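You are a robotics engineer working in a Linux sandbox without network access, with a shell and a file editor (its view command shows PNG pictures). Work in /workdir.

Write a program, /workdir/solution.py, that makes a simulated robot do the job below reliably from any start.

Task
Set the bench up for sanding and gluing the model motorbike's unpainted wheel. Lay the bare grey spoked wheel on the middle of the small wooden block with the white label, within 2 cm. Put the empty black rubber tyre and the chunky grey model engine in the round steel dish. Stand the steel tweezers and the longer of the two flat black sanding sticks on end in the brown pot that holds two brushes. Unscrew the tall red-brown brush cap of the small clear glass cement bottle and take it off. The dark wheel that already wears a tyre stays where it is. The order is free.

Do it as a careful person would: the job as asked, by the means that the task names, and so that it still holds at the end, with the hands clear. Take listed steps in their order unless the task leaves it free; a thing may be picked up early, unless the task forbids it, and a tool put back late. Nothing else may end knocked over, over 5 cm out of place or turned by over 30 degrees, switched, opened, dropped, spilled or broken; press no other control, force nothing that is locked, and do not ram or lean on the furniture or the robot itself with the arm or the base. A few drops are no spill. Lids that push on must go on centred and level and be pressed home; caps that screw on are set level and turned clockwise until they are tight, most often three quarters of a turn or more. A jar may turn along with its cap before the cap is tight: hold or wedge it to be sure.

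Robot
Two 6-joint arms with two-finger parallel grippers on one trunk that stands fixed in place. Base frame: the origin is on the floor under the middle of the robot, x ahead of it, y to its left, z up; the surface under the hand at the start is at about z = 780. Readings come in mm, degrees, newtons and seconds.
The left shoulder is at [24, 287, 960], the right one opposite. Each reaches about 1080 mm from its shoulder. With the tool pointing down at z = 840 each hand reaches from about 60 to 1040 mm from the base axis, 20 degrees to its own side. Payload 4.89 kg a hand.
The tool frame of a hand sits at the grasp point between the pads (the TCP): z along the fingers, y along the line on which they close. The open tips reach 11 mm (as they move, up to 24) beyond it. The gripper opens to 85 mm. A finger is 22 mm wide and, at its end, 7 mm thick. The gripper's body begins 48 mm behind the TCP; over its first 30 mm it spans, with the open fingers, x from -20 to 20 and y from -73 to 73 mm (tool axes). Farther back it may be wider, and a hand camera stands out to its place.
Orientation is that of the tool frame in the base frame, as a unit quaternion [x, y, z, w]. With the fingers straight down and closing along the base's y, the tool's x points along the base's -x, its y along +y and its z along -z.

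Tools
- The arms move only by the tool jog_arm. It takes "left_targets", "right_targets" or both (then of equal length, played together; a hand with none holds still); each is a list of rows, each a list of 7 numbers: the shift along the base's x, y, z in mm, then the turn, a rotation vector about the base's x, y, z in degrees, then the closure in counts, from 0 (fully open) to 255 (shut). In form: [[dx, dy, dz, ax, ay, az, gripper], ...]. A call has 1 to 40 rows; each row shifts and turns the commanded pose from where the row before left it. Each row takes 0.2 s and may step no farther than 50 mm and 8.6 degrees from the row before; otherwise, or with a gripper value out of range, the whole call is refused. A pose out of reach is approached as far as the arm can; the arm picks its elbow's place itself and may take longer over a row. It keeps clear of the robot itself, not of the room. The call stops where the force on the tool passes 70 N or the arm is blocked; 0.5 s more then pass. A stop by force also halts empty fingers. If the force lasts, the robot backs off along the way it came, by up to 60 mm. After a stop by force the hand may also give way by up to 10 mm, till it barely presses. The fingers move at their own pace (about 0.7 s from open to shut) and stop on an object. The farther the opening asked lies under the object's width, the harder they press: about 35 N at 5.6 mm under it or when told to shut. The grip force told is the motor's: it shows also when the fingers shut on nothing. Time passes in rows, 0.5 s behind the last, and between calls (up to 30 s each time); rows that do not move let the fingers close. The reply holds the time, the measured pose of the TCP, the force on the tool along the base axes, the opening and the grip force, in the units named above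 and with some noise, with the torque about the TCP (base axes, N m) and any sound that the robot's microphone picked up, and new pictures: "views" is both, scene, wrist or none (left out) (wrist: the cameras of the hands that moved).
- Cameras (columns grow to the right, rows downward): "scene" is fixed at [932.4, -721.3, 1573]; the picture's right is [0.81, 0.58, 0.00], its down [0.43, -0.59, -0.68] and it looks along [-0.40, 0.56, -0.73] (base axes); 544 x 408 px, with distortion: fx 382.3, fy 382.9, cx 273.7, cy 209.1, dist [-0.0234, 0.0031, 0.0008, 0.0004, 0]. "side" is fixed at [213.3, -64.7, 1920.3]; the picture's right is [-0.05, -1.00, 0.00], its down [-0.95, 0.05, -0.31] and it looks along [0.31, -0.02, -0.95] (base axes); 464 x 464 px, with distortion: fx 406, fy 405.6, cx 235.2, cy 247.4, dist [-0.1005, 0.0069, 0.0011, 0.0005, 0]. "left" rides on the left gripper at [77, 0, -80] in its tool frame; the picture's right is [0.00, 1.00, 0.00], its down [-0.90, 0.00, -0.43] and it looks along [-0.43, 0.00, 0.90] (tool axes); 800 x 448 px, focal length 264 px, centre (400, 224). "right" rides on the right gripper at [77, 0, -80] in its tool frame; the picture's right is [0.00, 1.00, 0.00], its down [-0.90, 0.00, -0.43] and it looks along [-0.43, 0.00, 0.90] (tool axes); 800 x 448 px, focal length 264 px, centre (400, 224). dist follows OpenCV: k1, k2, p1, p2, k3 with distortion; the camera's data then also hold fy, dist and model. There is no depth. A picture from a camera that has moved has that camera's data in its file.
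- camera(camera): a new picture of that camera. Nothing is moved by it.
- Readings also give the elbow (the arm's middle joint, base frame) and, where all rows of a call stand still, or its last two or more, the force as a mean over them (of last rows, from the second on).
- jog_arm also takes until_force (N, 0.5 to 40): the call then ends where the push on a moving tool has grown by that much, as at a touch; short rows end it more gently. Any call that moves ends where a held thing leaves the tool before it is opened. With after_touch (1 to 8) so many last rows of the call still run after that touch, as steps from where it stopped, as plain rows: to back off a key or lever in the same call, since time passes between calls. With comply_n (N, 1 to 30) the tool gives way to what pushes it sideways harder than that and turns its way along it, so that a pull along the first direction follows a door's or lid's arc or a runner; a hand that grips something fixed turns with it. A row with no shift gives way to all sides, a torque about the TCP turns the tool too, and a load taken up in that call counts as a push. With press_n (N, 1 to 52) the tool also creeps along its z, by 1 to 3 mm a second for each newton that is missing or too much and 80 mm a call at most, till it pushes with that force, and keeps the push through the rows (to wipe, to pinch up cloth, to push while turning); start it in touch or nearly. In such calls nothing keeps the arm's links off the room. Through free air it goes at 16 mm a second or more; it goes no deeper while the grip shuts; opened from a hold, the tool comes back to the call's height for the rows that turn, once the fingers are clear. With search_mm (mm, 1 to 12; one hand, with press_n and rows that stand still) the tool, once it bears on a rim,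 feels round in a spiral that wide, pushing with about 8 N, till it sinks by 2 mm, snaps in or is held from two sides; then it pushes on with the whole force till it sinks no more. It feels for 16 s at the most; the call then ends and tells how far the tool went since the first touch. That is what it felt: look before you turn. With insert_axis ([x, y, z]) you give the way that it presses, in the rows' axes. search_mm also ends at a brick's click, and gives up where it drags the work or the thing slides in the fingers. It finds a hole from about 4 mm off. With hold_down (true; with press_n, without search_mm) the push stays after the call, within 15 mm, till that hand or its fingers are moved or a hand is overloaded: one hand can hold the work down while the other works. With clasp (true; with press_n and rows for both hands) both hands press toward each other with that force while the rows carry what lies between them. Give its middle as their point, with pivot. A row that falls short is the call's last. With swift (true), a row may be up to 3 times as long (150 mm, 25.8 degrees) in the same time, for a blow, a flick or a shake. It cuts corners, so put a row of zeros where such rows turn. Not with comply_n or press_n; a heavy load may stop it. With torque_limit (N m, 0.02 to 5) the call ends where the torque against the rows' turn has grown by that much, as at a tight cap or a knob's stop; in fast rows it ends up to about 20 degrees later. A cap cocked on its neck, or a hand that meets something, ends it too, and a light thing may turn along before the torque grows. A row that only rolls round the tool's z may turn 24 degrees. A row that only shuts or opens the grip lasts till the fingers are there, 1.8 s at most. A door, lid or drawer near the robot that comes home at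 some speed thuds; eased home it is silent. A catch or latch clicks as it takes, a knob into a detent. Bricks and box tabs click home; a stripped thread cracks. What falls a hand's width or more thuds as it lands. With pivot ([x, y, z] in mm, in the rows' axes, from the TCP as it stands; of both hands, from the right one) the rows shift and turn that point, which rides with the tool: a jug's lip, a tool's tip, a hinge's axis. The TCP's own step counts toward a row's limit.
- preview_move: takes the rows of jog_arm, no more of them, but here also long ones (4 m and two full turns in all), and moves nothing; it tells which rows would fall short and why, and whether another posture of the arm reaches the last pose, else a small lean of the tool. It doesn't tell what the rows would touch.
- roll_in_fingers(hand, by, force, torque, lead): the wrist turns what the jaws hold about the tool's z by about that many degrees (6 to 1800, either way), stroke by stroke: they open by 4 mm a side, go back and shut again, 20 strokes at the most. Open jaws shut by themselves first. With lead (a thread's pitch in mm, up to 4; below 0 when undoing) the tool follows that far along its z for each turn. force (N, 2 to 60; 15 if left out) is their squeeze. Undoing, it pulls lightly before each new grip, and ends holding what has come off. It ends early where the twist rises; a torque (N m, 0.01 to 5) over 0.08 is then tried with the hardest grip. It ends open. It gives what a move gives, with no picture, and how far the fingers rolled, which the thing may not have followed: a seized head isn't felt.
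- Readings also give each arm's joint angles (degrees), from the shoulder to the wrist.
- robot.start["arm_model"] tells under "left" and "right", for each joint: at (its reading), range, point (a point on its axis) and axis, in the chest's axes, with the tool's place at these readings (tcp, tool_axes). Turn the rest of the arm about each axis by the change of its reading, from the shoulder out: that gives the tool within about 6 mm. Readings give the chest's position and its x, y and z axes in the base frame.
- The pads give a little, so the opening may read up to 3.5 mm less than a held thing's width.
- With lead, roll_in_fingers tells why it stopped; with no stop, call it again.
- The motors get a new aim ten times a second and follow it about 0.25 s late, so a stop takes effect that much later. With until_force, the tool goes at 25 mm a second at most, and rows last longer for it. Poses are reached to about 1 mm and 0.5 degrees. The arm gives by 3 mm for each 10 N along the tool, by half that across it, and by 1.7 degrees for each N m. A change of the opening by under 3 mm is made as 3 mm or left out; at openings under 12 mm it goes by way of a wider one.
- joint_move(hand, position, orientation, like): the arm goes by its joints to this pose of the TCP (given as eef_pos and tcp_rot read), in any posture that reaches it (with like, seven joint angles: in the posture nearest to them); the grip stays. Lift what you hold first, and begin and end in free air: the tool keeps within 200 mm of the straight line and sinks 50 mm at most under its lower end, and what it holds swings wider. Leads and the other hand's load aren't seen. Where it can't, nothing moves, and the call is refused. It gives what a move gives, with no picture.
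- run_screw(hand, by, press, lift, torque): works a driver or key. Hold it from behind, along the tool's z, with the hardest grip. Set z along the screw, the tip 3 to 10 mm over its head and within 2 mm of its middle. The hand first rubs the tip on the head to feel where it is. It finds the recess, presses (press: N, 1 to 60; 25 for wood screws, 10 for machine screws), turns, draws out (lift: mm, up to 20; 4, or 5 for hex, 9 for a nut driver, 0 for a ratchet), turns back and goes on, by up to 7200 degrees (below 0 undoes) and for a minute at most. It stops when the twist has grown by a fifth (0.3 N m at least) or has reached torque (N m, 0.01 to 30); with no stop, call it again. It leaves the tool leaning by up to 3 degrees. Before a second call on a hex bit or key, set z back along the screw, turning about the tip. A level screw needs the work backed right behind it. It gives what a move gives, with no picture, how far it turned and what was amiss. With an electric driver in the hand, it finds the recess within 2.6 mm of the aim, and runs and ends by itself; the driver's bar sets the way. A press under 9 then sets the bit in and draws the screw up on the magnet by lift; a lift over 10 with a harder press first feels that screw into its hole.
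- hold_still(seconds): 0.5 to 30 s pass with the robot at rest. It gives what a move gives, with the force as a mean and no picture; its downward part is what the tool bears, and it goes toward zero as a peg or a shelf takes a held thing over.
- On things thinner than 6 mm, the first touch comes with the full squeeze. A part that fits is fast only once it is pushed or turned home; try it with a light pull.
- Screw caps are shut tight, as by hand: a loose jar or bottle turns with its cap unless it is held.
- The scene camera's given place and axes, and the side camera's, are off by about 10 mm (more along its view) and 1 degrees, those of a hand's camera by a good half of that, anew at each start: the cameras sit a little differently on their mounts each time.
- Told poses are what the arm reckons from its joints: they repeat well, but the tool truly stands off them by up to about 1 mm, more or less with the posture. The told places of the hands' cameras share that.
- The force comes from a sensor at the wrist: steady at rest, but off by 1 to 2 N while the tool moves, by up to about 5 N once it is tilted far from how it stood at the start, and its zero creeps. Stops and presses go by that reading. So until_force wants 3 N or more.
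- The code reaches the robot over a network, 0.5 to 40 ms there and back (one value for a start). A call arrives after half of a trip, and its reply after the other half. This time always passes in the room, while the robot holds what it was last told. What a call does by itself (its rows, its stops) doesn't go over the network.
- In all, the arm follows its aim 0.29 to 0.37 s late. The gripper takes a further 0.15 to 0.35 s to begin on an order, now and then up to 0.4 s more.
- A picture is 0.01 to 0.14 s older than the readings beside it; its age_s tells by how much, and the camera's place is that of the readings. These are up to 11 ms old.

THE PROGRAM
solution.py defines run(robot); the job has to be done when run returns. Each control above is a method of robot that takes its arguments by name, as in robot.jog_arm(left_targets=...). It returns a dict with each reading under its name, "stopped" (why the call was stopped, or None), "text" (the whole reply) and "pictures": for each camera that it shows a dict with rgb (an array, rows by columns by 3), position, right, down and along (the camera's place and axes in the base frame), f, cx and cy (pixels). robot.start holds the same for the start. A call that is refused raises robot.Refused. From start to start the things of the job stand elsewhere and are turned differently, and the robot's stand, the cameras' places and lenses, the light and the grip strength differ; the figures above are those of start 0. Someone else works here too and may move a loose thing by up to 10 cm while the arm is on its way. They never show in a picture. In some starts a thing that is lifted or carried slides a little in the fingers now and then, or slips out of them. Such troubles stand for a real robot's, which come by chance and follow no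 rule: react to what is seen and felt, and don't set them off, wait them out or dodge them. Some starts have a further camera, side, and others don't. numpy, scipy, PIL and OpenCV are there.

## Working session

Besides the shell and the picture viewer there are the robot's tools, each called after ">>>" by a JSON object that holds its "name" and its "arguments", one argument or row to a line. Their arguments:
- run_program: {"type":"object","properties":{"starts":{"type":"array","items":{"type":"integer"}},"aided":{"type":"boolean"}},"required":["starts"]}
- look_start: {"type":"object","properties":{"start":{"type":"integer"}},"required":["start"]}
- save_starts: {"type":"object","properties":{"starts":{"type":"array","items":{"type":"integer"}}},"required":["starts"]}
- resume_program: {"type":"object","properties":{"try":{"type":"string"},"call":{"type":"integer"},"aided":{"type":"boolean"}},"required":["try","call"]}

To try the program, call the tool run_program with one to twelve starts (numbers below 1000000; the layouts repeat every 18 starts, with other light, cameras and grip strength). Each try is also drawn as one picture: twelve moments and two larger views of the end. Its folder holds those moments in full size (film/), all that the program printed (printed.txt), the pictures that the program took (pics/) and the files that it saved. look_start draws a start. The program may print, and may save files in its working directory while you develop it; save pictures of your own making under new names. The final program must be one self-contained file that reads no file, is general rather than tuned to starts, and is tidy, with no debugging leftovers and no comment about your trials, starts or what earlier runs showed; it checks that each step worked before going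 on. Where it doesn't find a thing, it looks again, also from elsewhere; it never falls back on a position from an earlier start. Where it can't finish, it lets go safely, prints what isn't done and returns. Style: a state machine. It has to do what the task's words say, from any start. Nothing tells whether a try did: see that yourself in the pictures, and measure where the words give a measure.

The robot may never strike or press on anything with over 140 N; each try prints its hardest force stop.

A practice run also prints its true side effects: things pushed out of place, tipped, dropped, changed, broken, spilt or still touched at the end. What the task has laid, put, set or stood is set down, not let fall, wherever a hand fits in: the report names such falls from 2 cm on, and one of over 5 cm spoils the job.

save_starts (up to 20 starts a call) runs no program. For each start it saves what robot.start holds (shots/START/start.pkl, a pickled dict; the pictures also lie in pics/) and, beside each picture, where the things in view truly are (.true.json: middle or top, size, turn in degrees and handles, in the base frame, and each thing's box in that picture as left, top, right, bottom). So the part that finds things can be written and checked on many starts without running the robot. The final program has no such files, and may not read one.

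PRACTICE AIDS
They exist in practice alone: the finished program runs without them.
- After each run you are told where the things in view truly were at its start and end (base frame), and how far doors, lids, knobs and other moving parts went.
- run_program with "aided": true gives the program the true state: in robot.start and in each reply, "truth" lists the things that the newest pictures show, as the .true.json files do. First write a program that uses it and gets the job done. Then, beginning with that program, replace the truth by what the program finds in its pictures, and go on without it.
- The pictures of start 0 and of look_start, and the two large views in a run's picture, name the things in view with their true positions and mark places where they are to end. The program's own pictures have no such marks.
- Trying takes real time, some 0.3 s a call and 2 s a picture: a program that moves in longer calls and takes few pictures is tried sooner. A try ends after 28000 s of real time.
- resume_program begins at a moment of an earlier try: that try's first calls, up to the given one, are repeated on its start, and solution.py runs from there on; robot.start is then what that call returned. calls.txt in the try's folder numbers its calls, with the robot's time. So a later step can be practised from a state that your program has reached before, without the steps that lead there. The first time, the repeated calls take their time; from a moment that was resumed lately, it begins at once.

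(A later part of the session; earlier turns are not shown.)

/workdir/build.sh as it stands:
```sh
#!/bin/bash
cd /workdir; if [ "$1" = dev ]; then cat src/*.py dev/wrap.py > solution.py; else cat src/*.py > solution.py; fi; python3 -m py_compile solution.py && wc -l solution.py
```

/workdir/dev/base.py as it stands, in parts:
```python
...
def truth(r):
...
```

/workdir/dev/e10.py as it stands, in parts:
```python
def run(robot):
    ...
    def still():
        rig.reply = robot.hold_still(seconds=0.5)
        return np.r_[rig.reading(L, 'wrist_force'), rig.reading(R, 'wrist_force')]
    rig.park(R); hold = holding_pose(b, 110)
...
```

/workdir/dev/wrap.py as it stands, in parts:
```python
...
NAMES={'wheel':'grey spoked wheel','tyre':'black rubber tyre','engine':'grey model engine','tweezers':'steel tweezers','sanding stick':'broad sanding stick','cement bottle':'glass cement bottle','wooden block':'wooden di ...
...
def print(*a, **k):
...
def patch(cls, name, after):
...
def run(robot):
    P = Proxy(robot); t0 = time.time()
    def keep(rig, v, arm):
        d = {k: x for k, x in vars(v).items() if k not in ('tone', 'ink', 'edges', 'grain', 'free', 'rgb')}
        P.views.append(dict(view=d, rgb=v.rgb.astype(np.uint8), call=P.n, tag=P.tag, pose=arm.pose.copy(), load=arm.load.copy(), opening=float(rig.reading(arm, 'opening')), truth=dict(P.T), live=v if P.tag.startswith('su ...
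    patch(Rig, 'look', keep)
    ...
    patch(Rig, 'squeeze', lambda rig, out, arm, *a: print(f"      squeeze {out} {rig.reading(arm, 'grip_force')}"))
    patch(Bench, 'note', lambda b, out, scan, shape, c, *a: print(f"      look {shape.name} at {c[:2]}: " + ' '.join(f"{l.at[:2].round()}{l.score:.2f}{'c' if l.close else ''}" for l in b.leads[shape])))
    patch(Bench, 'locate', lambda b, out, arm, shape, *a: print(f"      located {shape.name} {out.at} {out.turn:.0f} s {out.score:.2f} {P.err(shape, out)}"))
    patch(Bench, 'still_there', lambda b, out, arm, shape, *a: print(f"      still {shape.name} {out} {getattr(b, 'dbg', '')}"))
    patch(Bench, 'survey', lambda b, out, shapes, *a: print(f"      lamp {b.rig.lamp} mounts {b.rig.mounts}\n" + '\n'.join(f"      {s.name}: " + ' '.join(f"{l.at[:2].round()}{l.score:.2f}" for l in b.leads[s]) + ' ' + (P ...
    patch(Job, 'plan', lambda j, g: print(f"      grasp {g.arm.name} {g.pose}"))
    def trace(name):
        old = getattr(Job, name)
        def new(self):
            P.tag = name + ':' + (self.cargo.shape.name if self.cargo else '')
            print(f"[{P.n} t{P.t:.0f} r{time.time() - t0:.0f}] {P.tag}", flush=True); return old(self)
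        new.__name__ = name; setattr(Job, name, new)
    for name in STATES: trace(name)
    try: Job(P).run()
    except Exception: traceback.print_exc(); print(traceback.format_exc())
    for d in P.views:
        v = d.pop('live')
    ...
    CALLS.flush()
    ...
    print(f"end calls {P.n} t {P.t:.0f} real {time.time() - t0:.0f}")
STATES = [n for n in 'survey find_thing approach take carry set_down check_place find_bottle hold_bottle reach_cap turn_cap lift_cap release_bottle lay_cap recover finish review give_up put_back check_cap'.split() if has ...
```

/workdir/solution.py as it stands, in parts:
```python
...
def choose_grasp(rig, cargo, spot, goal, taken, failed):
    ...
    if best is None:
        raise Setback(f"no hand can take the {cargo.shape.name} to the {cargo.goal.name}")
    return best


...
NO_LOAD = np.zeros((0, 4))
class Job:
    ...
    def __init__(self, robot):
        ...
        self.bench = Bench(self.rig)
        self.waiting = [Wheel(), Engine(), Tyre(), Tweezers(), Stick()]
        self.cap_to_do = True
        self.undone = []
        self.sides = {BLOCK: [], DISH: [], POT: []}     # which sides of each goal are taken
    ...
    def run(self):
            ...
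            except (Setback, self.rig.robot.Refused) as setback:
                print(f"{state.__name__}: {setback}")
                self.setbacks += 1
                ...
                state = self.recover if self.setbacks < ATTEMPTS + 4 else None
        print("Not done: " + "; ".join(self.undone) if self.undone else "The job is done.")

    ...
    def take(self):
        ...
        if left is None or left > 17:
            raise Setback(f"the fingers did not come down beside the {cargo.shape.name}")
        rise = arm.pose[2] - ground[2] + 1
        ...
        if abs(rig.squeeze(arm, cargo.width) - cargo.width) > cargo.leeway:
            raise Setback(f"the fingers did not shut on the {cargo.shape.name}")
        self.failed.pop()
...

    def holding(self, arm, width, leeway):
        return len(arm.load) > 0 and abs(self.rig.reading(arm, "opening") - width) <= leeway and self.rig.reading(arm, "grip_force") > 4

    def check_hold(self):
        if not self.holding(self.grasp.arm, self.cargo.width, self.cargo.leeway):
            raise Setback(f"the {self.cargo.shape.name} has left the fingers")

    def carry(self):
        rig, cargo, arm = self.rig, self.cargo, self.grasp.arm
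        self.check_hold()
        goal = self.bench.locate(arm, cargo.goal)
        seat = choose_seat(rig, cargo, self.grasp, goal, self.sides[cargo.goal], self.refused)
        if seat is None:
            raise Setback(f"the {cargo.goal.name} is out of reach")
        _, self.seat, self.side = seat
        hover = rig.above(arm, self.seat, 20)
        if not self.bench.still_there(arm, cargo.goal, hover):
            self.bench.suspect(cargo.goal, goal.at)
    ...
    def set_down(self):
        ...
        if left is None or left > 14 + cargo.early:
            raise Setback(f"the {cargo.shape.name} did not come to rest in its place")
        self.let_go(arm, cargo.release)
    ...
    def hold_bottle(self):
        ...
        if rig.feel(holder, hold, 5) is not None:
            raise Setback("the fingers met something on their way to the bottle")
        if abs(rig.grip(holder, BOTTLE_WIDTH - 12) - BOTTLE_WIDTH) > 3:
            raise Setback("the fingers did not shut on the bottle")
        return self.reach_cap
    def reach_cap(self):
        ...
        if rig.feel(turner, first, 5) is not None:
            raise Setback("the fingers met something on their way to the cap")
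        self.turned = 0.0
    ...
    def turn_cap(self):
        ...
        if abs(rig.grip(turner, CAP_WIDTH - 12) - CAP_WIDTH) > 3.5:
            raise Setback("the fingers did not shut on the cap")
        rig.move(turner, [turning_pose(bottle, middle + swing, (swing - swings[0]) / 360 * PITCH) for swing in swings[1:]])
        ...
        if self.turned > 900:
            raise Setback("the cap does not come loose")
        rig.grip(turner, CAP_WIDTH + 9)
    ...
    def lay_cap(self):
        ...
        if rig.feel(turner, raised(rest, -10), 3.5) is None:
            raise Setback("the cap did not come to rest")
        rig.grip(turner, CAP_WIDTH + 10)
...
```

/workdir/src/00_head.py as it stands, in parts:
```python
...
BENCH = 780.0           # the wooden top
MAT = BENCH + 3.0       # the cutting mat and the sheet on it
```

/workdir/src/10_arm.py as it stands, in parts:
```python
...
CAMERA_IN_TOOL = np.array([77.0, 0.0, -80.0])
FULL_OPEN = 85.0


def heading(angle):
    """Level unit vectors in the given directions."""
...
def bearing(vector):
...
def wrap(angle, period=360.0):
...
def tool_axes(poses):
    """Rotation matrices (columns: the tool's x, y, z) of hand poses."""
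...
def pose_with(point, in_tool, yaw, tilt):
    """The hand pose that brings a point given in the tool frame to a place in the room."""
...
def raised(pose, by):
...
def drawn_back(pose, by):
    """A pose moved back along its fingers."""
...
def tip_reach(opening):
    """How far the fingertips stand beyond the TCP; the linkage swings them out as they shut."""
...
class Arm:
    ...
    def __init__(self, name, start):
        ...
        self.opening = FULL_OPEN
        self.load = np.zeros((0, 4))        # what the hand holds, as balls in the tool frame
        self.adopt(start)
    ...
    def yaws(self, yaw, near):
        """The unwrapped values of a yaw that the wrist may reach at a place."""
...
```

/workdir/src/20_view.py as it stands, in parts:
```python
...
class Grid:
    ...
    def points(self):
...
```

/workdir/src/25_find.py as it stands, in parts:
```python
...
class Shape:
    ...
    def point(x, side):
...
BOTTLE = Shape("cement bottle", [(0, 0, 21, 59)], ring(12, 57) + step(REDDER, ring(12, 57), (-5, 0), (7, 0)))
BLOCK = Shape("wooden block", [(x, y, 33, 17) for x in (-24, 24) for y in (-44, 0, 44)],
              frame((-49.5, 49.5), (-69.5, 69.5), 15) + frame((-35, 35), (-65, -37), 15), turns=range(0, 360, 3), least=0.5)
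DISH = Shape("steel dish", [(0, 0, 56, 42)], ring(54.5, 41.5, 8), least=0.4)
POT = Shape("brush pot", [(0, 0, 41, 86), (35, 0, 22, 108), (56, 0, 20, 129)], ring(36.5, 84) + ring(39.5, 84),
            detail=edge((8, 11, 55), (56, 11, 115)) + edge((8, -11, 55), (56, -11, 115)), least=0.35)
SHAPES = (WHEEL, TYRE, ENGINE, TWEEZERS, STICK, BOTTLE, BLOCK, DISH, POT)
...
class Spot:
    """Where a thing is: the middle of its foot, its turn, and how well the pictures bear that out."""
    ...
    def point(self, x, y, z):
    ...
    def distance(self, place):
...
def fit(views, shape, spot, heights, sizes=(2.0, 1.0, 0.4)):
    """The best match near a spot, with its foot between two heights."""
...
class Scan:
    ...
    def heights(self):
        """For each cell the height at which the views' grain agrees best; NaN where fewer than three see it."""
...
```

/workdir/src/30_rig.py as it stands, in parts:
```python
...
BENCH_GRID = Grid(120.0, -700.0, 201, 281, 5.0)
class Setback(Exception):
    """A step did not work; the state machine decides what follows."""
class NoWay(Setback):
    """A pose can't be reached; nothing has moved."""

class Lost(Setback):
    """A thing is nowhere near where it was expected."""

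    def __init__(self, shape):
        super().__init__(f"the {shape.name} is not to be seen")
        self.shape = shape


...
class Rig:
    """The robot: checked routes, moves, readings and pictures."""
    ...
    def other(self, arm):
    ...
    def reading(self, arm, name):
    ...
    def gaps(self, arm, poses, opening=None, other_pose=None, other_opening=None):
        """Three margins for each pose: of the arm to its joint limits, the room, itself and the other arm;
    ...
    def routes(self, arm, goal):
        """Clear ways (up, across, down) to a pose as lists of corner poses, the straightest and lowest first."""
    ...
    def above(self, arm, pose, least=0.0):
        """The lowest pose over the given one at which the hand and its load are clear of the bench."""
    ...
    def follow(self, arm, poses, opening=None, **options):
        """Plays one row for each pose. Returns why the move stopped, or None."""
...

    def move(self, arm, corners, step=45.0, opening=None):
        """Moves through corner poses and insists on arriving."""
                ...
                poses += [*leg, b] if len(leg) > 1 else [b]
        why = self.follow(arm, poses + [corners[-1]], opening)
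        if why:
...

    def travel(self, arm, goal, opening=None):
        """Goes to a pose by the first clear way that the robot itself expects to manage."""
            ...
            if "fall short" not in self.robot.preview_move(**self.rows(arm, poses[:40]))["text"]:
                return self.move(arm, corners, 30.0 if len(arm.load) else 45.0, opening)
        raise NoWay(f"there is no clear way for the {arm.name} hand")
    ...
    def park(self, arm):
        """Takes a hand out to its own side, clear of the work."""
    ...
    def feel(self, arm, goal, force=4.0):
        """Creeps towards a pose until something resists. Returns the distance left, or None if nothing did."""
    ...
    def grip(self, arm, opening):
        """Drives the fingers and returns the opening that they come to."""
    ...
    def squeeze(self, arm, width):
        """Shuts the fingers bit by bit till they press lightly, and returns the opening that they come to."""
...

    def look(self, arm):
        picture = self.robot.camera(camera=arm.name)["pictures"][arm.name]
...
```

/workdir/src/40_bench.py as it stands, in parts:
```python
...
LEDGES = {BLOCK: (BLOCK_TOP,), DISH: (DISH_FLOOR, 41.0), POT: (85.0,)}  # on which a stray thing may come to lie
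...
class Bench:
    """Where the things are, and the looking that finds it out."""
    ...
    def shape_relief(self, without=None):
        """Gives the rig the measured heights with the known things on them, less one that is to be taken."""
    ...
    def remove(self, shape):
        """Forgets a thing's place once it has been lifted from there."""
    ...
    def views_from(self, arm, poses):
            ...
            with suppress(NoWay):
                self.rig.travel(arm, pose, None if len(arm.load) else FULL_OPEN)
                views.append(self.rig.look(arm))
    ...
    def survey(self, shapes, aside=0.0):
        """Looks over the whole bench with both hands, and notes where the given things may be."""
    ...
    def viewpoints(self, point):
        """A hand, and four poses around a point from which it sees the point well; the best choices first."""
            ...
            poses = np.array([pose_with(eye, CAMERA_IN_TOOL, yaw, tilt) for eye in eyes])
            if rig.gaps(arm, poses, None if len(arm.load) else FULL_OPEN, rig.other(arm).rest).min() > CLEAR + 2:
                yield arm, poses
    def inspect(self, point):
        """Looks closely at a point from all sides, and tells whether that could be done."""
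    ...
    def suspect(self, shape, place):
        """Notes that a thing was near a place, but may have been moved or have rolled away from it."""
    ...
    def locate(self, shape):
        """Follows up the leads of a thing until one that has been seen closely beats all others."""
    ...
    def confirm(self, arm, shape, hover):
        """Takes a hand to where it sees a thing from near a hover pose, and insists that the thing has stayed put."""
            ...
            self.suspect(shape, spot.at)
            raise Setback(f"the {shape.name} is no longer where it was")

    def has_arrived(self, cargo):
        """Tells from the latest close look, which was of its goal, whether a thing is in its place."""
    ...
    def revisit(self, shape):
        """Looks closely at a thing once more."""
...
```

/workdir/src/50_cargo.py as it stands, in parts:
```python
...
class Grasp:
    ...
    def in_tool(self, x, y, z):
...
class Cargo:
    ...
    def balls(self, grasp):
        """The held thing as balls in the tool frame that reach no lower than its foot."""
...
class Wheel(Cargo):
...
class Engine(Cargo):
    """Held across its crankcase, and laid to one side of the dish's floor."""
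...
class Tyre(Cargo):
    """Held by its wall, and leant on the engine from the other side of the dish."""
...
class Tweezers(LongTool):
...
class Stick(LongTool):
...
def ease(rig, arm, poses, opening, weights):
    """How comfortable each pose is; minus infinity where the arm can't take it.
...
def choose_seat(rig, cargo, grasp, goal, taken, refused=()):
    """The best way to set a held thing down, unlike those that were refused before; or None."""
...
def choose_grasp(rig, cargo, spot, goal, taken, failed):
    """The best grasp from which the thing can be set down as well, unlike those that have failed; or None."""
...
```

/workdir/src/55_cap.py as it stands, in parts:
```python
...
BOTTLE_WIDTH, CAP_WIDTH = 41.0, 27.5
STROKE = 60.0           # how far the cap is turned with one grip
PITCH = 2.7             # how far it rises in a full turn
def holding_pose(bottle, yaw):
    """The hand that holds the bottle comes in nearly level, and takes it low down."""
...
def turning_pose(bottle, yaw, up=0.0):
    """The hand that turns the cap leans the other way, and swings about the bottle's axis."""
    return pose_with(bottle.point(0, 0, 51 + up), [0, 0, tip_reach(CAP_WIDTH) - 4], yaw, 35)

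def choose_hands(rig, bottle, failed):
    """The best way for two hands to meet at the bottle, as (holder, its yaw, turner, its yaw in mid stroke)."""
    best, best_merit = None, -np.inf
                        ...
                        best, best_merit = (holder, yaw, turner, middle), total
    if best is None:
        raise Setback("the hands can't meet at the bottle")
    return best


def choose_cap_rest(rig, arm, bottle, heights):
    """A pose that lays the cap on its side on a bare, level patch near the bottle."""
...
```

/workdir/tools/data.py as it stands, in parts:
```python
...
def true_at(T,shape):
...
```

```bash
cd /workdir && python3 - <<'E'
p='/workdir/src/55_cap.py'; s=open(p).read()
i=s.index('def choose_cap_rest')
s=s[:i]+'''def choose_cap_rest(rig, arm, bottle, refused):
    """A pose that lays the cap on its side on a bare, level patch near the bottle."""
    span = np.hypot(*np.mgrid[-7:8, -7:8]) * BENCH_GRID.cell
    highest = ndimage.maximum_filter(rig.relief.height, footprint=span <= 33)[::2, ::2].ravel()
    places = BENCH_GRID.points()[::2, ::2].reshape(-1, 2)
    away = np.linalg.norm(places - bottle.at[:2], axis=-1)
    costs = np.where(away > 75, away / 20 + 2.5 * np.maximum(highest - MAT - 2, 0), np.inf)
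    options = [(pose_with([*places[k], MAT + 13.5] + 15 * heading(yaw), CAP_GRIP, yaw, -55), costs[k])
               for k in np.argsort(costs)[:60] for direction in range(0, 360, 20) for yaw in arm.yaws(direction, places[k])]
    poses, costs = (np.array(column) for column in zip(*options))
    merits = np.minimum(ease(rig, arm, poses, 38, (1, 1)), ease(rig, arm, raised(poses, 60), 38, (0, 0)) + 5)
    merits -= costs + np.abs(poses[:, 3] - arm.pose[3]) / 40
    for pose in refused:
        merits -= 5 * (np.linalg.norm(poses[:, :2] - pose[:2], axis=1) < 30)
    if not np.isfinite(merits.max()):
        raise Setback("there is no place for the cap")
    best = [poses[k] for k in np.argsort(-merits)[:12] if np.isfinite(merits[k])]
    return next((pose for pose in best if len(next(rig.routes(arm, raised(pose, 18)), [])) == 3), best[0])
'''
s=s.replace('''STROKE = 60.0 ''','''CAP_GRIP = np.array([0, 0, tip_reach(CAP_WIDTH) - 4])       # where the cap is held, in the tool frame
STROKE = 60.0 ''').replace("[0, 0, tip_reach(CAP_WIDTH) - 4], yaw, 35)","CAP_GRIP, yaw, 35)")
open(p,'w').write(s)
p='/workdir/src/30_rig.py'; s=open(p).read()
s=s.replace('''    def look(self, arm):''','''    def holding(self, arm, width, leeway):
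        """Whether a hand that has lifted a thing still has it."""
        return len(arm.load) > 0 and abs(self.reading(arm, "opening") - width) <= leeway and self.reading(arm, "grip_force") > 4

    def let_go(self, arm, stages):
        """Opens the fingers and draws them back, by the given amounts, stage by stage."""
        for wider, back in stages:
            self.grip(arm, self.reading(arm, "opening") + wider)
            arm.load = NO_LOAD
            self.move(arm, [drawn_back(arm.pose, back)], 10)

    def put_down(self, arm):
        """Lowers what a hand holds until it rests on whatever is under it, and lets it go."""
        self.feel(arm, raised(arm.pose, BENCH - arm.pose[2]), 3.5)
        self.let_go(arm, [(10, 45)])

    def look(self, arm):''')
open(p,'w').write(s)
p='/workdir/src/10_arm.py'; s=open(p).read()
s=s.replace("FULL_OPEN = 85.0\n","FULL_OPEN = 85.0\nNO_LOAD = np.zeros((0, 4))\n").replace("self.load = np.zeros((0, 4))        # what","self.load = NO_LOAD     # what")
open(p,'w').write(s)
E
cat > src/60_job.py <<'E'


# ---------------------------------------------------------------------------- the job

ATTEMPTS = 10           # setbacks after which a part of the job is given up


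class Machine:
    """A state machine. Each state is a method that does one step, checks it, and returns the next state or None.

    It begins at start. A setback leads to recover, and too many of them to give_up."""

    def __init__(self, bench):
        self.bench, self.rig = bench, bench.rig
        self.done, self.setback, self.setbacks = False, None, 0

    def run(self):
        state = self.start
        while state and self.setbacks <= ATTEMPTS + 2:
            try:
                state = state()
            except (Setback, self.rig.robot.Refused) as setback:
                print(f"{state.__name__}: {setback}")
                self.setback, self.setbacks = setback, self.setbacks + 1
                state = self.recover if self.setbacks <= ATTEMPTS else self.give_up
        return self.done

    def search(self):
        """Looks over the whole bench again, from other places than before, for a thing that was not to be seen."""
        self.setbacks += 2
        self.bench.survey([self.setback.shape], 5.0 * self.setbacks)
        return self.start


class Transfer(Machine):
    """Takes one thing to its goal."""

    def __init__(self, bench, cargo):
        super().__init__(bench)
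        self.cargo, self.grasp, self.seat, self.side = cargo, None, None, 0.0
        self.failed, self.refused = [], []      # grasps and seats that have been tried
        self.taken = [side for other, side in bench.placed.items() if other.goal is cargo.goal]

    @property
    def arm(self):
        return self.grasp.arm

    def holding(self):
        return self.grasp is not None and self.rig.holding(self.arm, self.cargo.width, self.cargo.leeway)

    def check_hold(self):
        if not self.holding():
            raise Setback(f"the {self.cargo.shape.name} has left the fingers")

    def start(self):
        bench, cargo = self.bench, self.cargo
        goal, spot = bench.locate(cargo.goal), bench.locate(cargo.shape)
        bench.shape_relief(cargo.shape)
        self.grasp = choose_grasp(self.rig, cargo, spot, goal, self.taken, self.failed)
        bench.shape_relief()
        if self.grasp is None:
            bench.suspect(cargo.shape, spot.at)
            raise Setback(f"no hand can take the {cargo.shape.name} to the {cargo.goal.name}")
        self.failed.append(self.grasp)
        return self.approach

    def approach(self):
        rig, arm = self.rig, self.arm
        rig.park(rig.other(arm))
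        rig.grip(arm, self.cargo.gape)
        hover = rig.above(arm, self.grasp.pose, 20)
        self.bench.confirm(arm, self.cargo.shape, hover)
        rig.travel(arm, hover)
        return self.take

    def take(self):
        """Feels for the ground beside the thing, grips it at the right height above that, and lifts it."""
        rig, cargo, grasp, arm = self.rig, self.cargo, self.grasp, self.arm
        self.bench.suspect(cargo.shape, grasp.spot.at)
        swing = (tip_reach(cargo.width) - tip_reach(cargo.gape)) * np.cos(np.radians(grasp.pose[4]))
        ground = raised(grasp.pose, -cargo.tips - swing)
        rig.feel(arm, raised(ground, -10))
        rise = arm.pose[2] - ground[2] + 1
        if grasp.spot.at[2] > MAT + 4:
            rise = max(rise, 0)
        if abs(rise) > 8:
            raise Setback(f"the fingers did not come down beside the {cargo.shape.name}")
        grasp.pose, grasp.spot = raised(grasp.pose, rise), Spot(grasp.spot.at + [0, 0, rise], grasp.spot.turn)
        rig.move(arm, [grasp.pose], 4)
        if abs(rig.squeeze(arm, cargo.width) - cargo.width) > cargo.leeway:
            raise Setback(f"the fingers did not shut on the {cargo.shape.name}")
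        self.failed.pop()
        self.bench.remove(cargo.shape)
        arm.load = cargo.balls(grasp)
        rig.move(arm, [raised(grasp.pose, 15)], 8)
        return self.carry

    def plan_seat(self, goal):
        """Chooses how to set the thing down, and returns the pose from which it is lowered."""
        self.seat = choose_seat(self.rig, self.cargo, self.grasp, goal, self.taken, self.refused)
        if self.seat is None:
            raise NoWay(f"the {self.cargo.goal.name} is out of reach")
        return self.rig.above(self.arm, self.seat.pose, 20)

    def carry(self):
        self.check_hold()
        hover = self.plan_seat(self.bench.locate(self.cargo.goal))
        self.bench.confirm(self.arm, self.cargo.goal, hover)
        self.rig.travel(self.arm, hover)
        return self.line_up

    def line_up(self):
        """Makes up for any swing of the thing in the fingers."""
        cargo, grasp = self.cargo, self.grasp
        for _ in range(3):
            self.check_hold()
            droop = cargo.droop(self.rig, grasp)
            if abs(droop - grasp.droop) < 2:
                break
            grasp.droop = droop
            self.arm.load = cargo.balls(grasp)
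            self.rig.travel(self.arm, self.plan_seat(self.bench.spots[cargo.goal]))
        return self.set_down

    def set_down(self):
        cargo, late = self.cargo, 9.0
        left = self.rig.feel(self.arm, raised(self.seat.pose, -late), 3.5)
        self.check_hold()
        if left is None or left > late + cargo.early:
            self.bench.suspect(cargo.goal, self.bench.spots[cargo.goal].at)
            raise Setback(f"the {cargo.shape.name} did not come to rest in its place")
        self.bench.placed[cargo] = bearing(self.seat.offset)
        self.bench.shape_relief()
        self.rig.let_go(self.arm, cargo.release)
        return self.check_place

    def check_place(self):
        self.bench.revisit(self.cargo.goal)
        self.done = self.bench.has_arrived(self.cargo)
        if not self.done:
            raise Setback(f"the {self.cargo.shape.name} is not in its place")

    def put_back(self):
        """Sets the held thing down where it came from, or else where the hand is."""
        with suppress(NoWay):
            self.rig.travel(self.arm, self.rig.above(self.arm, self.grasp.pose, 20))
        self.note_loss()
        self.rig.put_down(self.arm)

    def note_loss(self):
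        """Notes that the thing is to be looked for under the hand."""
        pose = self.arm.pose
        self.bench.suspect(self.cargo.shape, pose[:3] + tool_axes(pose) @ self.grasp.in_tool(0, 0, 0))

    def recover(self):
        rig, bench, cargo = self.rig, self.bench, self.cargo
        if self.holding():
            rig.rise(self.arm)
            self.refused += [self.seat] if self.seat else []
            if not isinstance(self.setback, Lost) and self.seat and len(self.refused) % 4:
                return self.carry
            self.put_back()
        elif self.grasp:
            if len(self.arm.load):
                self.note_loss()
                self.arm.load = NO_LOAD
                if bench.leads[cargo.shape][0].distance(bench.spots[cargo.goal].at) < 45:
                    bench.placed[cargo] = bearing(self.seat.offset) if self.seat else 0.0
            rig.grip(self.arm, max(cargo.gape, self.arm.opening))
            rig.rise(self.arm)
        self.grasp = self.seat = None
        if isinstance(self.setback, Lost):
            return self.search
        return self.check_place if cargo in bench.placed else self.start

    def give_up(self):
        if self.holding():
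            self.put_back()
        for arm in (self.rig.left, self.rig.right):
            arm.load = NO_LOAD
            self.rig.grip(arm, max(self.cargo.gape, arm.opening))
            self.rig.rise(arm)


class Uncapping(Machine):
    """One hand holds the bottle while the other unscrews the cap, lifts it off and lays it down."""

    def __init__(self, bench):
        super().__init__(bench)
        self.bottle, self.holder, self.turner = None, self.rig.left, self.rig.right
        self.middle = self.turned = 0.0         # the turner's yaw in mid stroke, and how far it has turned the cap
        self.failed, self.refused = [], []      # yaws of the holder and rests for the cap that have been tried

    def cap_pose(self, swing, up=0.0):
        return turning_pose(self.bottle, self.middle + swing, up)

    def start(self):
        self.bottle = self.bench.locate(BOTTLE)
        return self.hold_bottle

    def hold_bottle(self):
        rig, bench = self.rig, self.bench
        bench.shape_relief(BOTTLE)
        hands = choose_hands(rig, self.bottle, self.failed)
        bench.shape_relief()
        if hands is None:
            bench.suspect(BOTTLE, self.bottle.at)
            raise Setback("the hands can't meet at the bottle")
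        self.holder, yaw, self.turner, self.middle = hands
        self.failed.append(yaw)
        rig.park(self.turner)
        rig.grip(self.holder, BOTTLE_WIDTH + 21)
        hold = holding_pose(self.bottle, yaw)
        bench.confirm(self.holder, BOTTLE, rig.above(self.holder, drawn_back(hold, 55)))
        bench.suspect(BOTTLE, self.bottle.at)
        rig.travel(self.holder, drawn_back(hold, 55))
        if rig.feel(self.holder, hold, 5) is not None:
            raise Setback("the fingers met something on their way to the bottle")
        if abs(rig.grip(self.holder, BOTTLE_WIDTH - 12) - BOTTLE_WIDTH) > 3:
            raise Setback("the fingers did not shut on the bottle")
        return self.reach_cap

    def reach_cap(self):
        rig, turner, first = self.rig, self.turner, self.cap_pose(-STROKE / 2)
        rig.grip(turner, CAP_WIDTH + 14)
        rig.travel(turner, rig.above(turner, first, 45))
        if rig.feel(turner, first, 5) is not None:
            raise Setback("the fingers met something on their way to the cap")
        self.turned = 0.0
        return self.turn_cap

    def turn_cap(self):
        if abs(self.rig.grip(self.turner, CAP_WIDTH - 12) - CAP_WIDTH) > 3.5:
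            raise Setback("the fingers did not shut on the cap")
        self.rig.move(self.turner, [self.cap_pose(swing - STROKE / 2, swing / 360 * PITCH) for swing in np.linspace(0, STROKE, 10)[1:]])
        self.turned += STROKE
        return self.lift_cap if self.turned > 400 else self.swing_back

    def swing_back(self):
        if self.turned > 900:
            raise Setback("the cap does not come loose")
        self.rig.grip(self.turner, CAP_WIDTH + 9)
        self.rig.move(self.turner, [self.cap_pose(STROKE / 2 - swing) for swing in np.linspace(0, STROKE, 10)[1:]])
        return self.turn_cap

    def pull_on_bottle(self):
        self.rig.reply = self.rig.robot.hold_still(seconds=0.5)
        return self.rig.reading(self.holder, "wrist_force")[2]

    def lift_cap(self):
        """Lifts the cap a little at first: if it is still on its thread, the hand on the bottle feels that."""
        rig, turner = self.rig, self.turner
        down, before = turner.pose, self.pull_on_bottle()
        rig.move(turner, [raised(down, 6)], 2)
        if self.pull_on_bottle() - before > 2 or rig.feel(turner, raised(down, 54), 6) is not None:
            rig.move(turner, [down], 2)
            return self.swing_back
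        under = tool_axes(turner.pose).T @ [0, 0, -1.0]
        turner.load = np.array([[*(CAP_GRIP + depth * under), radius] for depth, radius in ((0, 14), (15, 14), (38, 5))])
        return self.release_bottle

    def at_bottle(self, arm):
        return self.bottle is not None and self.bottle.distance(arm.pose) < 50 and arm.pose[2] < self.bottle.at[2] + 110

    def release_bottle(self):
        if self.at_bottle(self.holder):
            self.rig.let_go(self.holder, [(19, 55)])
        self.rig.park(self.holder)
        return self.lay_cap if self.rig.holding(self.turner, CAP_WIDTH, 3.5) else self.check_cap

    def lay_cap(self):
        rig, turner = self.rig, self.turner
        rest = choose_cap_rest(rig, turner, self.bottle, self.refused)
        self.refused.append(rest)
        rig.travel(turner, raised(rest, 18))
        left = rig.feel(turner, raised(rest, -10), 3.5)
        if left is None or left > 20:
            raise Setback("the cap did not come to rest")
        rig.grip(turner, CAP_WIDTH + 10)
        turner.load = NO_LOAD
        rig.move(turner, [raised(turner.pose, 40)], 10)
        return self.check_cap

    def check_cap(self):
        self.turner.load = NO_LOAD
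        if not self.bench.inspect(self.bottle.point(0, 0, BOTTLE.height)):
            raise Setback("the bottle is out of sight")
        self.done = fit(self.bench.scan.views, BOTTLE, self.bottle, self.bottle.at[2] + np.array([-3, 12])).score < BOTTLE.least - 0.1
        if not self.done:
            raise Setback("the cap is still on the bottle")

    def withdraw(self):
        """Takes the empty hands off the cap and the bottle."""
        self.turner.load = NO_LOAD
        if self.at_bottle(self.turner):
            self.rig.grip(self.turner, CAP_WIDTH + 14)
            self.rig.move(self.turner, [raised(self.turner.pose, 45)], 10)
        if self.at_bottle(self.holder):
            self.rig.let_go(self.holder, [(19, 55)])
        for arm in (self.turner, self.holder):
            self.rig.rise(arm)

    def recover(self):
        if self.rig.holding(self.turner, CAP_WIDTH, 3.5):
            self.rig.rise(self.turner)
            return self.release_bottle
        self.withdraw()
        if isinstance(self.setback, Lost):
            return self.search
        return self.check_cap if self.turned > 400 else self.start

    def give_up(self):
        if self.rig.holding(self.turner, CAP_WIDTH, 3.5):
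            if self.at_bottle(self.holder):
                self.rig.let_go(self.holder, [(19, 55)])
            self.rig.put_down(self.turner)
        self.withdraw()


class Job(Machine):
    """Surveys the bench, does the parts of the job one by one, and looks them over again."""

    def __init__(self, robot):
        super().__init__(Bench(Rig(robot)))
        self.cargoes = [Wheel(), Engine(), Tyre(), Tweezers(), Stick()]
        self.waiting, self.cap_off = list(self.cargoes), False

    def start(self):
        self.bench.survey(SHAPES)
        return self.move_next

    def move_next(self):
        if not self.waiting:
            return self.uncap
        cargo = self.waiting.pop(0)
        if not Transfer(self.bench, cargo).run():
            self.bench.placed.pop(cargo, None)
        return self.move_next

    def uncap(self):
        self.cap_off = Uncapping(self.bench).run()
        return self.review

    def review(self):
        """Sees that nothing has left its place in the meantime, and takes back to it what has."""
        for goal in LEDGES:
            cargoes = [cargo for cargo in self.bench.placed if cargo.goal is goal]
            if cargoes:
                self.bench.revisit(goal)
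            for cargo in [cargo for cargo in cargoes if not self.bench.has_arrived(cargo)]:
                Transfer(self.bench, cargo).run()
        return self.finish

    def finish(self):
        for arm in (self.rig.left, self.rig.right):
            self.rig.park(arm)

    def recover(self):
        for arm in (self.rig.left, self.rig.right):
            self.rig.rise(arm)
        return self.start if self.waiting else self.finish

    def give_up(self):
        return None

    def report(self):
        undone = [f"the {cargo.shape.name} is not at the {cargo.goal.name}" for cargo in self.cargoes if cargo not in self.bench.placed]
        undone += [] if self.cap_off else ["the cap is not off the bottle"]
        return "Not done: " + "; ".join(undone) if undone else "The job is done."


def run(robot):
    job = Job(robot)
    job.run()
    print(job.report())
E
python3 - <<'E'
p='/workdir/src/55_cap.py'; s=open(p).read()
s=s.replace('''    if best is None:
        raise Setback("the hands can't meet at the bottle")
''','').replace("its yaw in mid stroke).","its yaw in mid stroke); or None.")
open(p,'w').write(s)
E
cat src/55_cap.py | head -45
```

```text
# ---------------------------------------------------------------------------- the bottle and its cap

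BOTTLE_WIDTH, CAP_WIDTH = 41.0, 27.5
CAP_GRIP = np.array([0, 0, tip_reach(CAP_WIDTH) - 4])       # where the cap is held, in the tool frame
STROKE = 60.0           # how far the cap is turned with one grip
PITCH = 2.7             # how far it rises in a full turn


def holding_pose(bottle, yaw):
    """The hand that holds the bottle comes in nearly level, and takes it low down."""
    return pose_with(bottle.point(0, 0, 16.5), [0, 0, tip_reach(BOTTLE_WIDTH) - 7], yaw, -60)


def turning_pose(bottle, yaw, up=0.0):
    """The hand that turns the cap leans the other way, and swings about the bottle's axis."""
    return pose_with(bottle.point(0, 0, 51 + up), CAP_GRIP, yaw, 35)


def choose_hands(rig, bottle, failed):
    """The best way for two hands to meet at the bottle, as (holder, its yaw, turner, its yaw in mid stroke); or None."""
    best, best_merit = None, -np.inf
    for holder, direction in itertools.product((rig.left, rig.right), range(0, 360, 5)):
        turner = rig.other(holder)
        for yaw in holder.yaws(direction, bottle.at):
            hold = holding_pose(bottle, yaw)
            merit = ease(rig, holder, [hold, drawn_back(hold, 30), drawn_back(hold, 60)], 62, (1, 1.5)).min()
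            merit -= 15 * sum(abs(wrap(yaw - other)) < 15 for other in failed)
            for off in range(-80, 81, 10) if merit > best_merit else []:
                for middle in turner.yaws(direction + off, bottle.at):
                    poses = [turning_pose(bottle, middle + swing, up) for swing in (-STROKE / 2, 0, STROKE / 2) for up in (0, 55)]
                    alone = ease(rig, turner, poses, 38, (1, 0)).min()
                    together = rig.gaps(turner, poses, 38, hold, BOTTLE_WIDTH)[0].min()
                    total = min(merit, alone + 2, 1.5 * together + 12) - abs(off) / 100
                    if together > -4 and total > best_merit:
                        best, best_merit = (holder, yaw, turner, middle), total
    return best


def choose_cap_rest(rig, arm, bottle, refused):
    """A pose that lays the cap on its side on a bare, level patch near the bottle."""
    span = np.hypot(*np.mgrid[-7:8, -7:8]) * BENCH_GRID.cell
    highest = ndimage.maximum_filter(rig.relief.height, footprint=span <= 33)[::2, ::2].ravel()
    places = BENCH_GRID.points()[::2, ::2].reshape(-1, 2)
```

```bash
cd /workdir && python3 - <<'E'
def sub(p,*pairs):
    s=open(p).read()
    for a,b in pairs:
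        assert s.count(a)==1,(p,a,s.count(a))
        s=s.replace(a,b)
    open(p,'w').write(s)
sub('src/30_rig.py',('''class Lost(Setback):
    """A thing is nowhere near where it was expected."""

    def __init__(self, shape):
        super().__init__(f"the {shape.name} is not to be seen")
        self.shape = shape
''','''class Moved(Setback):
    """A thing is not where it was seen a moment ago."""


class Lost(Moved):
    """A thing is nowhere near where it was expected."""

    def __init__(self, shape):
        super().__init__(f"the {shape.name} is not to be seen")
        self.shape = shape
'''),("def travel(self, arm, goal, opening=None):","def travel(self, arm, goal):"),
("else 45.0, opening)","else 45.0)"),("def move(self, arm, corners, step=45.0, opening=None):","def move(self, arm, corners, step=45.0):"),
("why = self.follow(arm, poses + [corners[-1]], opening)","why = self.follow(arm, poses + [corners[-1]])"))
sub('src/40_bench.py',("self.rig.travel(arm, pose, None if len(arm.load) else FULL_OPEN)","self.rig.travel(arm, pose)"),
("if rig.gaps(arm, poses, None if len(arm.load) else FULL_OPEN, rig.other(arm).rest).min()","if rig.gaps(arm, poses, other_pose=rig.other(arm).rest).min()"),
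('raise Setback(f"the {shape.name} is no longer where it was")','raise Moved(f"the {shape.name} is no longer where it was")'))
sub('src/60_job.py',('''        bench, cargo = self.bench, self.cargo
        goal, spot =''','''        bench, cargo = self.bench, self.cargo
        if cargo in bench.placed:
            return self.check_place
        goal, spot ='''),
('''        self.failed.append(self.grasp)
        return self.approach''','''        return self.approach'''),
("        self.failed.pop()\n",""),
('''        if self.holding():
            rig.rise(self.arm)
            self.refused += [self.seat] if self.seat else []
            if not isinstance(self.setback, Lost) and self.seat and len(self.refused) % 4:
                return self.carry
            self.put_back()
''','''        moved, lost = isinstance(self.setback, Moved), isinstance(self.setback, Lost)
        if self.holding():
            rig.rise(self.arm)
            self.refused += [self.seat] if self.seat and not moved else []
            if self.seat and not lost and (moved or len(self.refused) % 4):
                return self.carry
            self.put_back()
'''),
('''        self.grasp = self.seat = None
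        if isinstance(self.setback, Lost):
            return self.search
        return self.check_place if cargo in bench.placed else self.start
''','''        self.failed += [self.grasp] if self.grasp and not moved else []
        self.grasp = self.seat = None
        return self.search if lost else self.start
'''),
('''        self.middle = self.turned = 0.0         # the turner's yaw in mid stroke, and how far it has turned the cap
''','''        self.yaw = self.middle = 0.0            # the holder's yaw, and the turner's in mid stroke
        self.turned, self.lifted = 0.0, False
'''),
('''        self.bottle = self.bench.locate(BOTTLE)
''','''        if self.lifted:
            return self.check_cap
        self.bottle = self.bench.locate(BOTTLE)
'''),
('''        self.holder, yaw, self.turner, self.middle = hands
        self.failed.append(yaw)
''','''        self.holder, self.yaw, self.turner, self.middle = hands
'''),("hold = holding_pose(self.bottle, yaw)","hold = holding_pose(self.bottle, self.yaw)"),
('''        if self.pull_on_bottle() - before > 2 or rig.feel(turner, raised(down, 54), 6) is not None:
            rig.move(turner, [down], 2)
''','''        self.lifted = self.pull_on_bottle() - before < 2
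        if not self.lifted or rig.feel(turner, raised(down, 54), 6) is not None:
            rig.move(turner, [down], 2)
'''),
('''        self.done = fit(self.bench.scan.views, BOTTLE, self.bottle, self.bottle.at[2] + np.array([-3, 12])).score < BOTTLE.least - 0.1
''','''        cap = fit(self.bench.scan.views, BOTTLE, self.bottle, self.bottle.at[2] + np.array([-3, 12]))
        self.done = self.lifted = cap.score < BOTTLE.least - 0.1
'''),
('''        if isinstance(self.setback, Lost):
            return self.search
        return self.check_cap if self.turned > 400 else self.start
''','''        self.failed += [] if self.lifted or isinstance(self.setback, Moved) else [self.yaw]
        return self.search if isinstance(self.setback, Lost) else self.start
'''),
('''        self.cargoes = [Wheel(), Engine(), Tyre(), Tweezers(), Stick()]
        self.waiting, self.cap_off = list(self.cargoes), False
''','''        self.waiting = [Wheel(), Engine(), Tyre(), Tweezers(), Stick()]
        self.arrived, self.cap_off = dict.fromkeys(self.waiting, False), False
'''),
('''        if not Transfer(self.bench, cargo).run():
            self.bench.placed.pop(cargo, None)
''','''        self.arrived[cargo] = Transfer(self.bench, cargo).run()
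'''),
('''                Transfer(self.bench, cargo).run()
''','''                self.arrived[cargo] = Transfer(self.bench, cargo).run()
'''),
("for cargo in self.cargoes if cargo not in self.bench.placed]","for cargo, arrived in self.arrived.items() if not arrived]"))
sub('dev/wrap.py',
("""    patch(Bench, 'note', lambda b, out, scan, shape, c, *a:""","""    patch(Bench, 'note', lambda b, out, shape, c, *a:"""),
("patch(Bench, 'locate', lambda b, out, arm, shape, *a:","patch(Bench, 'locate', lambda b, out, shape, *a:"),
("""    patch(Bench, 'still_there', lambda b, out, arm, shape, *a: print(f"      still {shape.name} {out} {getattr(b, 'dbg', '')}"))
""","""    patch(Stick, 'droop', lambda c, out, *a: print(f"      droop {out}"))
    def show_found(cls):
        patch(cls, 'in_place', lambda c, out, found, goal: print(f"      in_place {c.shape.name} {out} " + ' '.join(f"{(l.at - goal.at).round()}{l.score:.2f}" for l in found[:3])))
    show_found(Wheel); show_found(Cargo)
    patch(Transfer, 'plan_seat', lambda j, out, *a: print(f"      seat {j.seat.pose} off {j.seat.offset} m {j.seat.merit:.1f}"))
    patch(Uncapping, 'hold_bottle', lambda j, out: print(f"      holder {j.holder.name} {j.yaw:.0f} turner {j.middle:.0f}"))
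    patch(Uncapping, 'pull_on_bottle', lambda j, out: print(f"      pull {out}"))
"""),
("""    patch(Job, 'plan', lambda j, g: print(f"      grasp {g.arm.name} {g.pose}"))
    def trace(name):
        old = getattr(Job, name)
        def new(self):
            P.tag = name + ':' + (self.cargo.shape.name if self.cargo else '')
            print(f"[{P.n} t{P.t:.0f} r{time.time() - t0:.0f}] {P.tag}", flush=True); return old(self)
        new.__name__ = name; setattr(Job, name, new)
    for name in STATES: trace(name)
    try: Job(P).run()
""","""    patch(Transfer, 'start', lambda j, out: j.grasp and print(f"      grasp {j.arm.name} {j.grasp.pose}"))
    def trace(cls, name):
        old = getattr(cls, name)
        def new(self):
            P.tag = ('survey' if name == 'search' or (cls is Job and name == 'start') else name) + ':' + (self.cargo.shape.name if cls is Transfer else 'cap' if cls is Uncapping else '')
            print(f"[{P.n} t{P.t:.0f} r{time.time() - t0:.0f}] {P.tag}", flush=True); return old(self)
        new.__name__ = name; setattr(cls, name, new)
    for cls in (Job, Transfer, Uncapping):
        for name in STATES:
            if hasattr(cls, name): trace(cls, name)
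    try: job = Job(P); job.run(); print(job.report())
"""))
s=open('dev/wrap.py').read(); i=s.index('STATES = [')
open('dev/wrap.py','w').write(s[:i]+"STATES = 'start search approach take carry line_up set_down check_place hold_bottle reach_cap turn_cap lift_cap release_bottle lay_cap recover finish review give_up put_back check_cap'.split()\n")
E
cat > dev/t_plan2.py <<'E'
import sys,os; os.environ['OMP_NUM_THREADS']=os.environ['OPENBLAS_NUM_THREADS']='1'; sys.path.insert(0,'tools')
from data import *
import multiprocessing as mp
class Fake:
    def __init__(s,k): s.start=start(k)
jit=float(sys.argv[2])
def route(rig,arm,goal):
    r=next(rig.routes(arm,goal),None)
    if r is None: raise Setback(f'noroute {arm.name} {arm.pose.round()} {np.round(goal)}')
    arm.pose=np.array(goal,float); return r
def one(k):
    rng=np.random.default_rng(int(sys.argv[1])*100+k)
    T=truth(k); 
    if 'dish' in T: T['steel parts dish']=dict(centre=T['dish']['top'],yaw=0)
    rig=Rig(Fake(k)); B=Bench(rig); B.heights[:]=MAT; rig.left.pose=rig.left.rest; rig.right.pose=rig.right.rest
    bot=np.array(T['glass cement bottle']['centre'][:2]); rig.lamp=np.array([*(bot+[-89,601]),1168])
    for xy,r,z in ((bot+[-254,-197],35,830),(bot+[-199,-81],45,820)): B.heights[np.linalg.norm(BENCH_GRID.points()-xy,axis=-1)<r]=z
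    for sh in SHAPES:
        if NAMES[sh.name] not in T: print('missing',k,sh.name); continue
        c,yaw=true_at(T,sh); B.spots[sh]=Spot(np.array([*c,780 if sh in (BLOCK,DISH,POT) else 783.])+jit*heading(rng.uniform(0,360)),yaw+(rng.uniform(-180,180) if jit else 0))
    out=[]; t0=time.time(); B.shape_relief()
    def look(sh):
        v=next(B.viewpoints(B.spots[sh].point(0,0,sh.height*.8)),None)
        if v is None: raise Setback('noview '+sh.name)
        route(rig,rig.other(v[0]),rig.other(v[0]).rest)
        for p in v[1]: route(rig,v[0],p)
    for c in (Wheel(),Engine(),Tyre(),Tweezers(),Stick()):
        try:
            look(c.goal); look(c.shape)
            taken=[s for o,s in B.placed.items() if o.goal is c.goal]
            B.shape_relief(c.shape); g=choose_grasp(rig,c,B.spots[c.shape],B.spots[c.goal],taken,[])
            if g is None: raise Setback('nograsp')
            gp=rig.gaps(g.arm,g.pose,c.gape,rig.other(g.arm).rest)[:,0]; B.shape_relief()
            route(rig,rig.other(g.arm),rig.other(g.arm).rest); g.arm.opening=c.gape; route(rig,g.arm,rig.above(g.arm,g.pose,20))
            B.remove(c.shape); g.arm.load=c.balls(g); g.arm.opening=c.width
            s=choose_seat(rig,c,g,B.spots[c.goal],taken)
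            if s is None: raise Setback('noseat')
            sp=rig.gaps(g.arm,s.pose)[:,0]
            g.arm.pose=raised(g.pose,15); r=route(rig,g.arm,rig.above(g.arm,s.pose,20)); g.arm.pose=drawn_back(s.pose,45); g.arm.load=NO_LOAD
            crowd=c.goal is POT and any(abs(wrap(bearing(s.offset)-t))<60 for t in taken)
            B.placed[c]=bearing(s.offset); B.shape_relief(); look(c.goal)
            out.append(f"{g.arm.name[0]} t{g.pose[4]:.0f} {min(gp[0],sp[0]):.0f}/{min(gp[1],sp[1]):.0f}{'D' if len(r)>3 else ''}{' CROWD' if crowd else ''}"+(f" o{np.linalg.norm(s.offset[:2]):.0f}" if c.goal is POT else ''))
        except (Setback,KeyError) as e: out.append('FAIL '+str(e)[:90]); rig.left.load=rig.right.load=NO_LOAD; rig.left.pose=rig.left.rest; rig.right.pose=rig.right.rest
    try:
        look(BOTTLE)
        B.shape_relief(BOTTLE); hs=choose_hands(rig,B.spots[BOTTLE],[]); B.shape_relief()
        if hs is None: raise Setback(f'nohands {B.spots[BOTTLE].at.round()}')
        h,y,t,mid=hs; route(rig,t,t.rest); h.opening=62; route(rig,h,drawn_back(holding_pose(B.spots[BOTTLE],y),55))
        h.pose=holding_pose(B.spots[BOTTLE],y); h.opening=41; t.opening=41; tg=rig.gaps(t,[turning_pose(B.spots[BOTTLE],mid+d) for d in (-30,0,30)])[0].min()
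        out.append(f"hold {h.name[0]} {y:.0f}/{mid:.0f} {tg:.0f} {rig.gaps(h,h.pose,41,t.rest)[0,0]:.0f}"); route(rig,t,rig.above(t,turning_pose(B.spots[BOTTLE],mid-30),45))
        t.pose=turning_pose(B.spots[BOTTLE],mid+30,55); h.pose=drawn_back(h.pose,55); route(rig,h,h.rest)
        p=choose_cap_rest(rig,t,B.spots[BOTTLE],[]); r=route(rig,t,raised(p,18)); out.append(f"{(p[:2]-B.spots[BOTTLE].at[:2]).round()}{'D' if len(r)>3 else ''}"); look(BOTTLE)
    except Setback as e: out.append('FAIL '+str(e)[:90])
    return f"{k} {' | '.join(out)} {time.time()-t0:.0f}s"
with mp.Pool(2) as p:
    for line in p.imap(one,range(18)): print(line,flush=True)
E
./build.sh dev && timeout 570 python3 dev/t_plan2.py 0 0
```

```text
1809 solution.py
0 l t0 22/31 | r t0 20/10 | l t0 32/3 | l t-30 39/29 o22 | r t-30 21/2 o17 | hold l 110/60 -3 17 | [-93. -22.] 16s
1 l t0 23/31 | l t0 28/10 | l t0 28/3 | l t-30 26/29 o22 | r t-30 19/2 o22 | hold r -60/-60 1 28 | [-43.  75.] 15s
2 l t0 31/31 | r t0 22/10 | l t0 15/3 | l t-20 16/10 o22 | l t-30 18/30 o22 | hold l 110/70 -3 23 | [-85.  -5.] 14s
3 l t0 29/21 | l t0 47/10 | l t0 47/3 | l t-30 29/3 o22 | r t-30 21/1 o22 | hold r -70/-70 1 23 | [-53.  65.]D 14s
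4 l t0 5/31 | l t0 35/10 | l t0 36/3 | l t-30 31/16 o22 | l t-30 30/12 o22 | hold r -70/-70 1 19 | [-63.  45.] 15s
5 l t0 28/31 | r t0 48/10 | l t0 35/3 | l t-30 16/3 o22 | l t-40 16/26D o22 | hold r -70/-70 1 21 | [-68.  57.] 14s
6 l t0 23/31 | l t0 47/10 | l t0 49/3 | r t-30 21/29 o22 | r t-30 20/30 o22 | hold r -70/-70 1 23 | [-53.  65.]D 14s
7 l t0 12/31 | l t0 20/10 | l t0 33/3 | r t-30 17/29 o22 | r t-40 6/3 o22 | hold r -60/-60 1 28 | [-43.  75.] 15s
8 l t0 49/31 | r t0 40/10 | l t0 29/3 | l t-30 21/2 o22 | r t-40 5/26 o22 | hold l 115/65 -3 7 | [-93. -12.] 15s
9 l t0 20/31 | l t0 34/10 | l t0 35/3 | l t-30 23/1 o22 | l t-30 24/12 o22 | hold r -70/-70 1 19 | [-63.  45.] 14s
10 r t0 18/31 | l t0 50/10 | l t0 47/3 | l t-30 16/29 o22 | r t-30 21/3 o22 | hold r -70/-70 1 23 | [-53.  65.]D 15s
11 l t0 15/31 | r t0 32/10 | l t0 26/3 | l t-30 27/3 o22 | l t-30 12/20D o22 | hold r -60/-60 1 26 | [-33.  85.] 14s
12 l t0 19/31 | l t0 31/10 | l t0 32/3 | l t-30 22/29 o22 | l t-40 19/6 o22 | hold r -110/-70 -3 22 | [-75.  21.]D 15s
13 l t0 39/31 | l t0 34/10 | l t0 34/3 | l t-30 18/29 o22 | l t-40 18/8 o22 | hold r -105/-55 -3 21 | [-44.  89.]D 15s
14 l t0 11/29 | r t0 30/10 | l t0 50/3 | r t-30 26/2 o22 | l t-40 21/26 o22 | hold r -60/-60 1 26 | [-33.  85.] 14s
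15 l t0 11/31 | r t0 50/10 | l t0 41/3 | l t-30 12/29 o22 | r t-30 13/5 o17 | hold l 100/80 -3 21 | [-65.  85.] 13s
16 l t0 16/27 | l t0 26/10 | l t0 27/3 | l t-30 8/3 o22 | l t-30 24/30 o22 | hold r -60/-60 1 24 | [-33.  85.] 14s
17 l t0 21/31 | r t0 25/10 | l t0 44/3 | l t-30 20/29 o22 | r t-30 21/2 o22 | hold l 100/80 -3 23 | [-65.  85.] 13s
```

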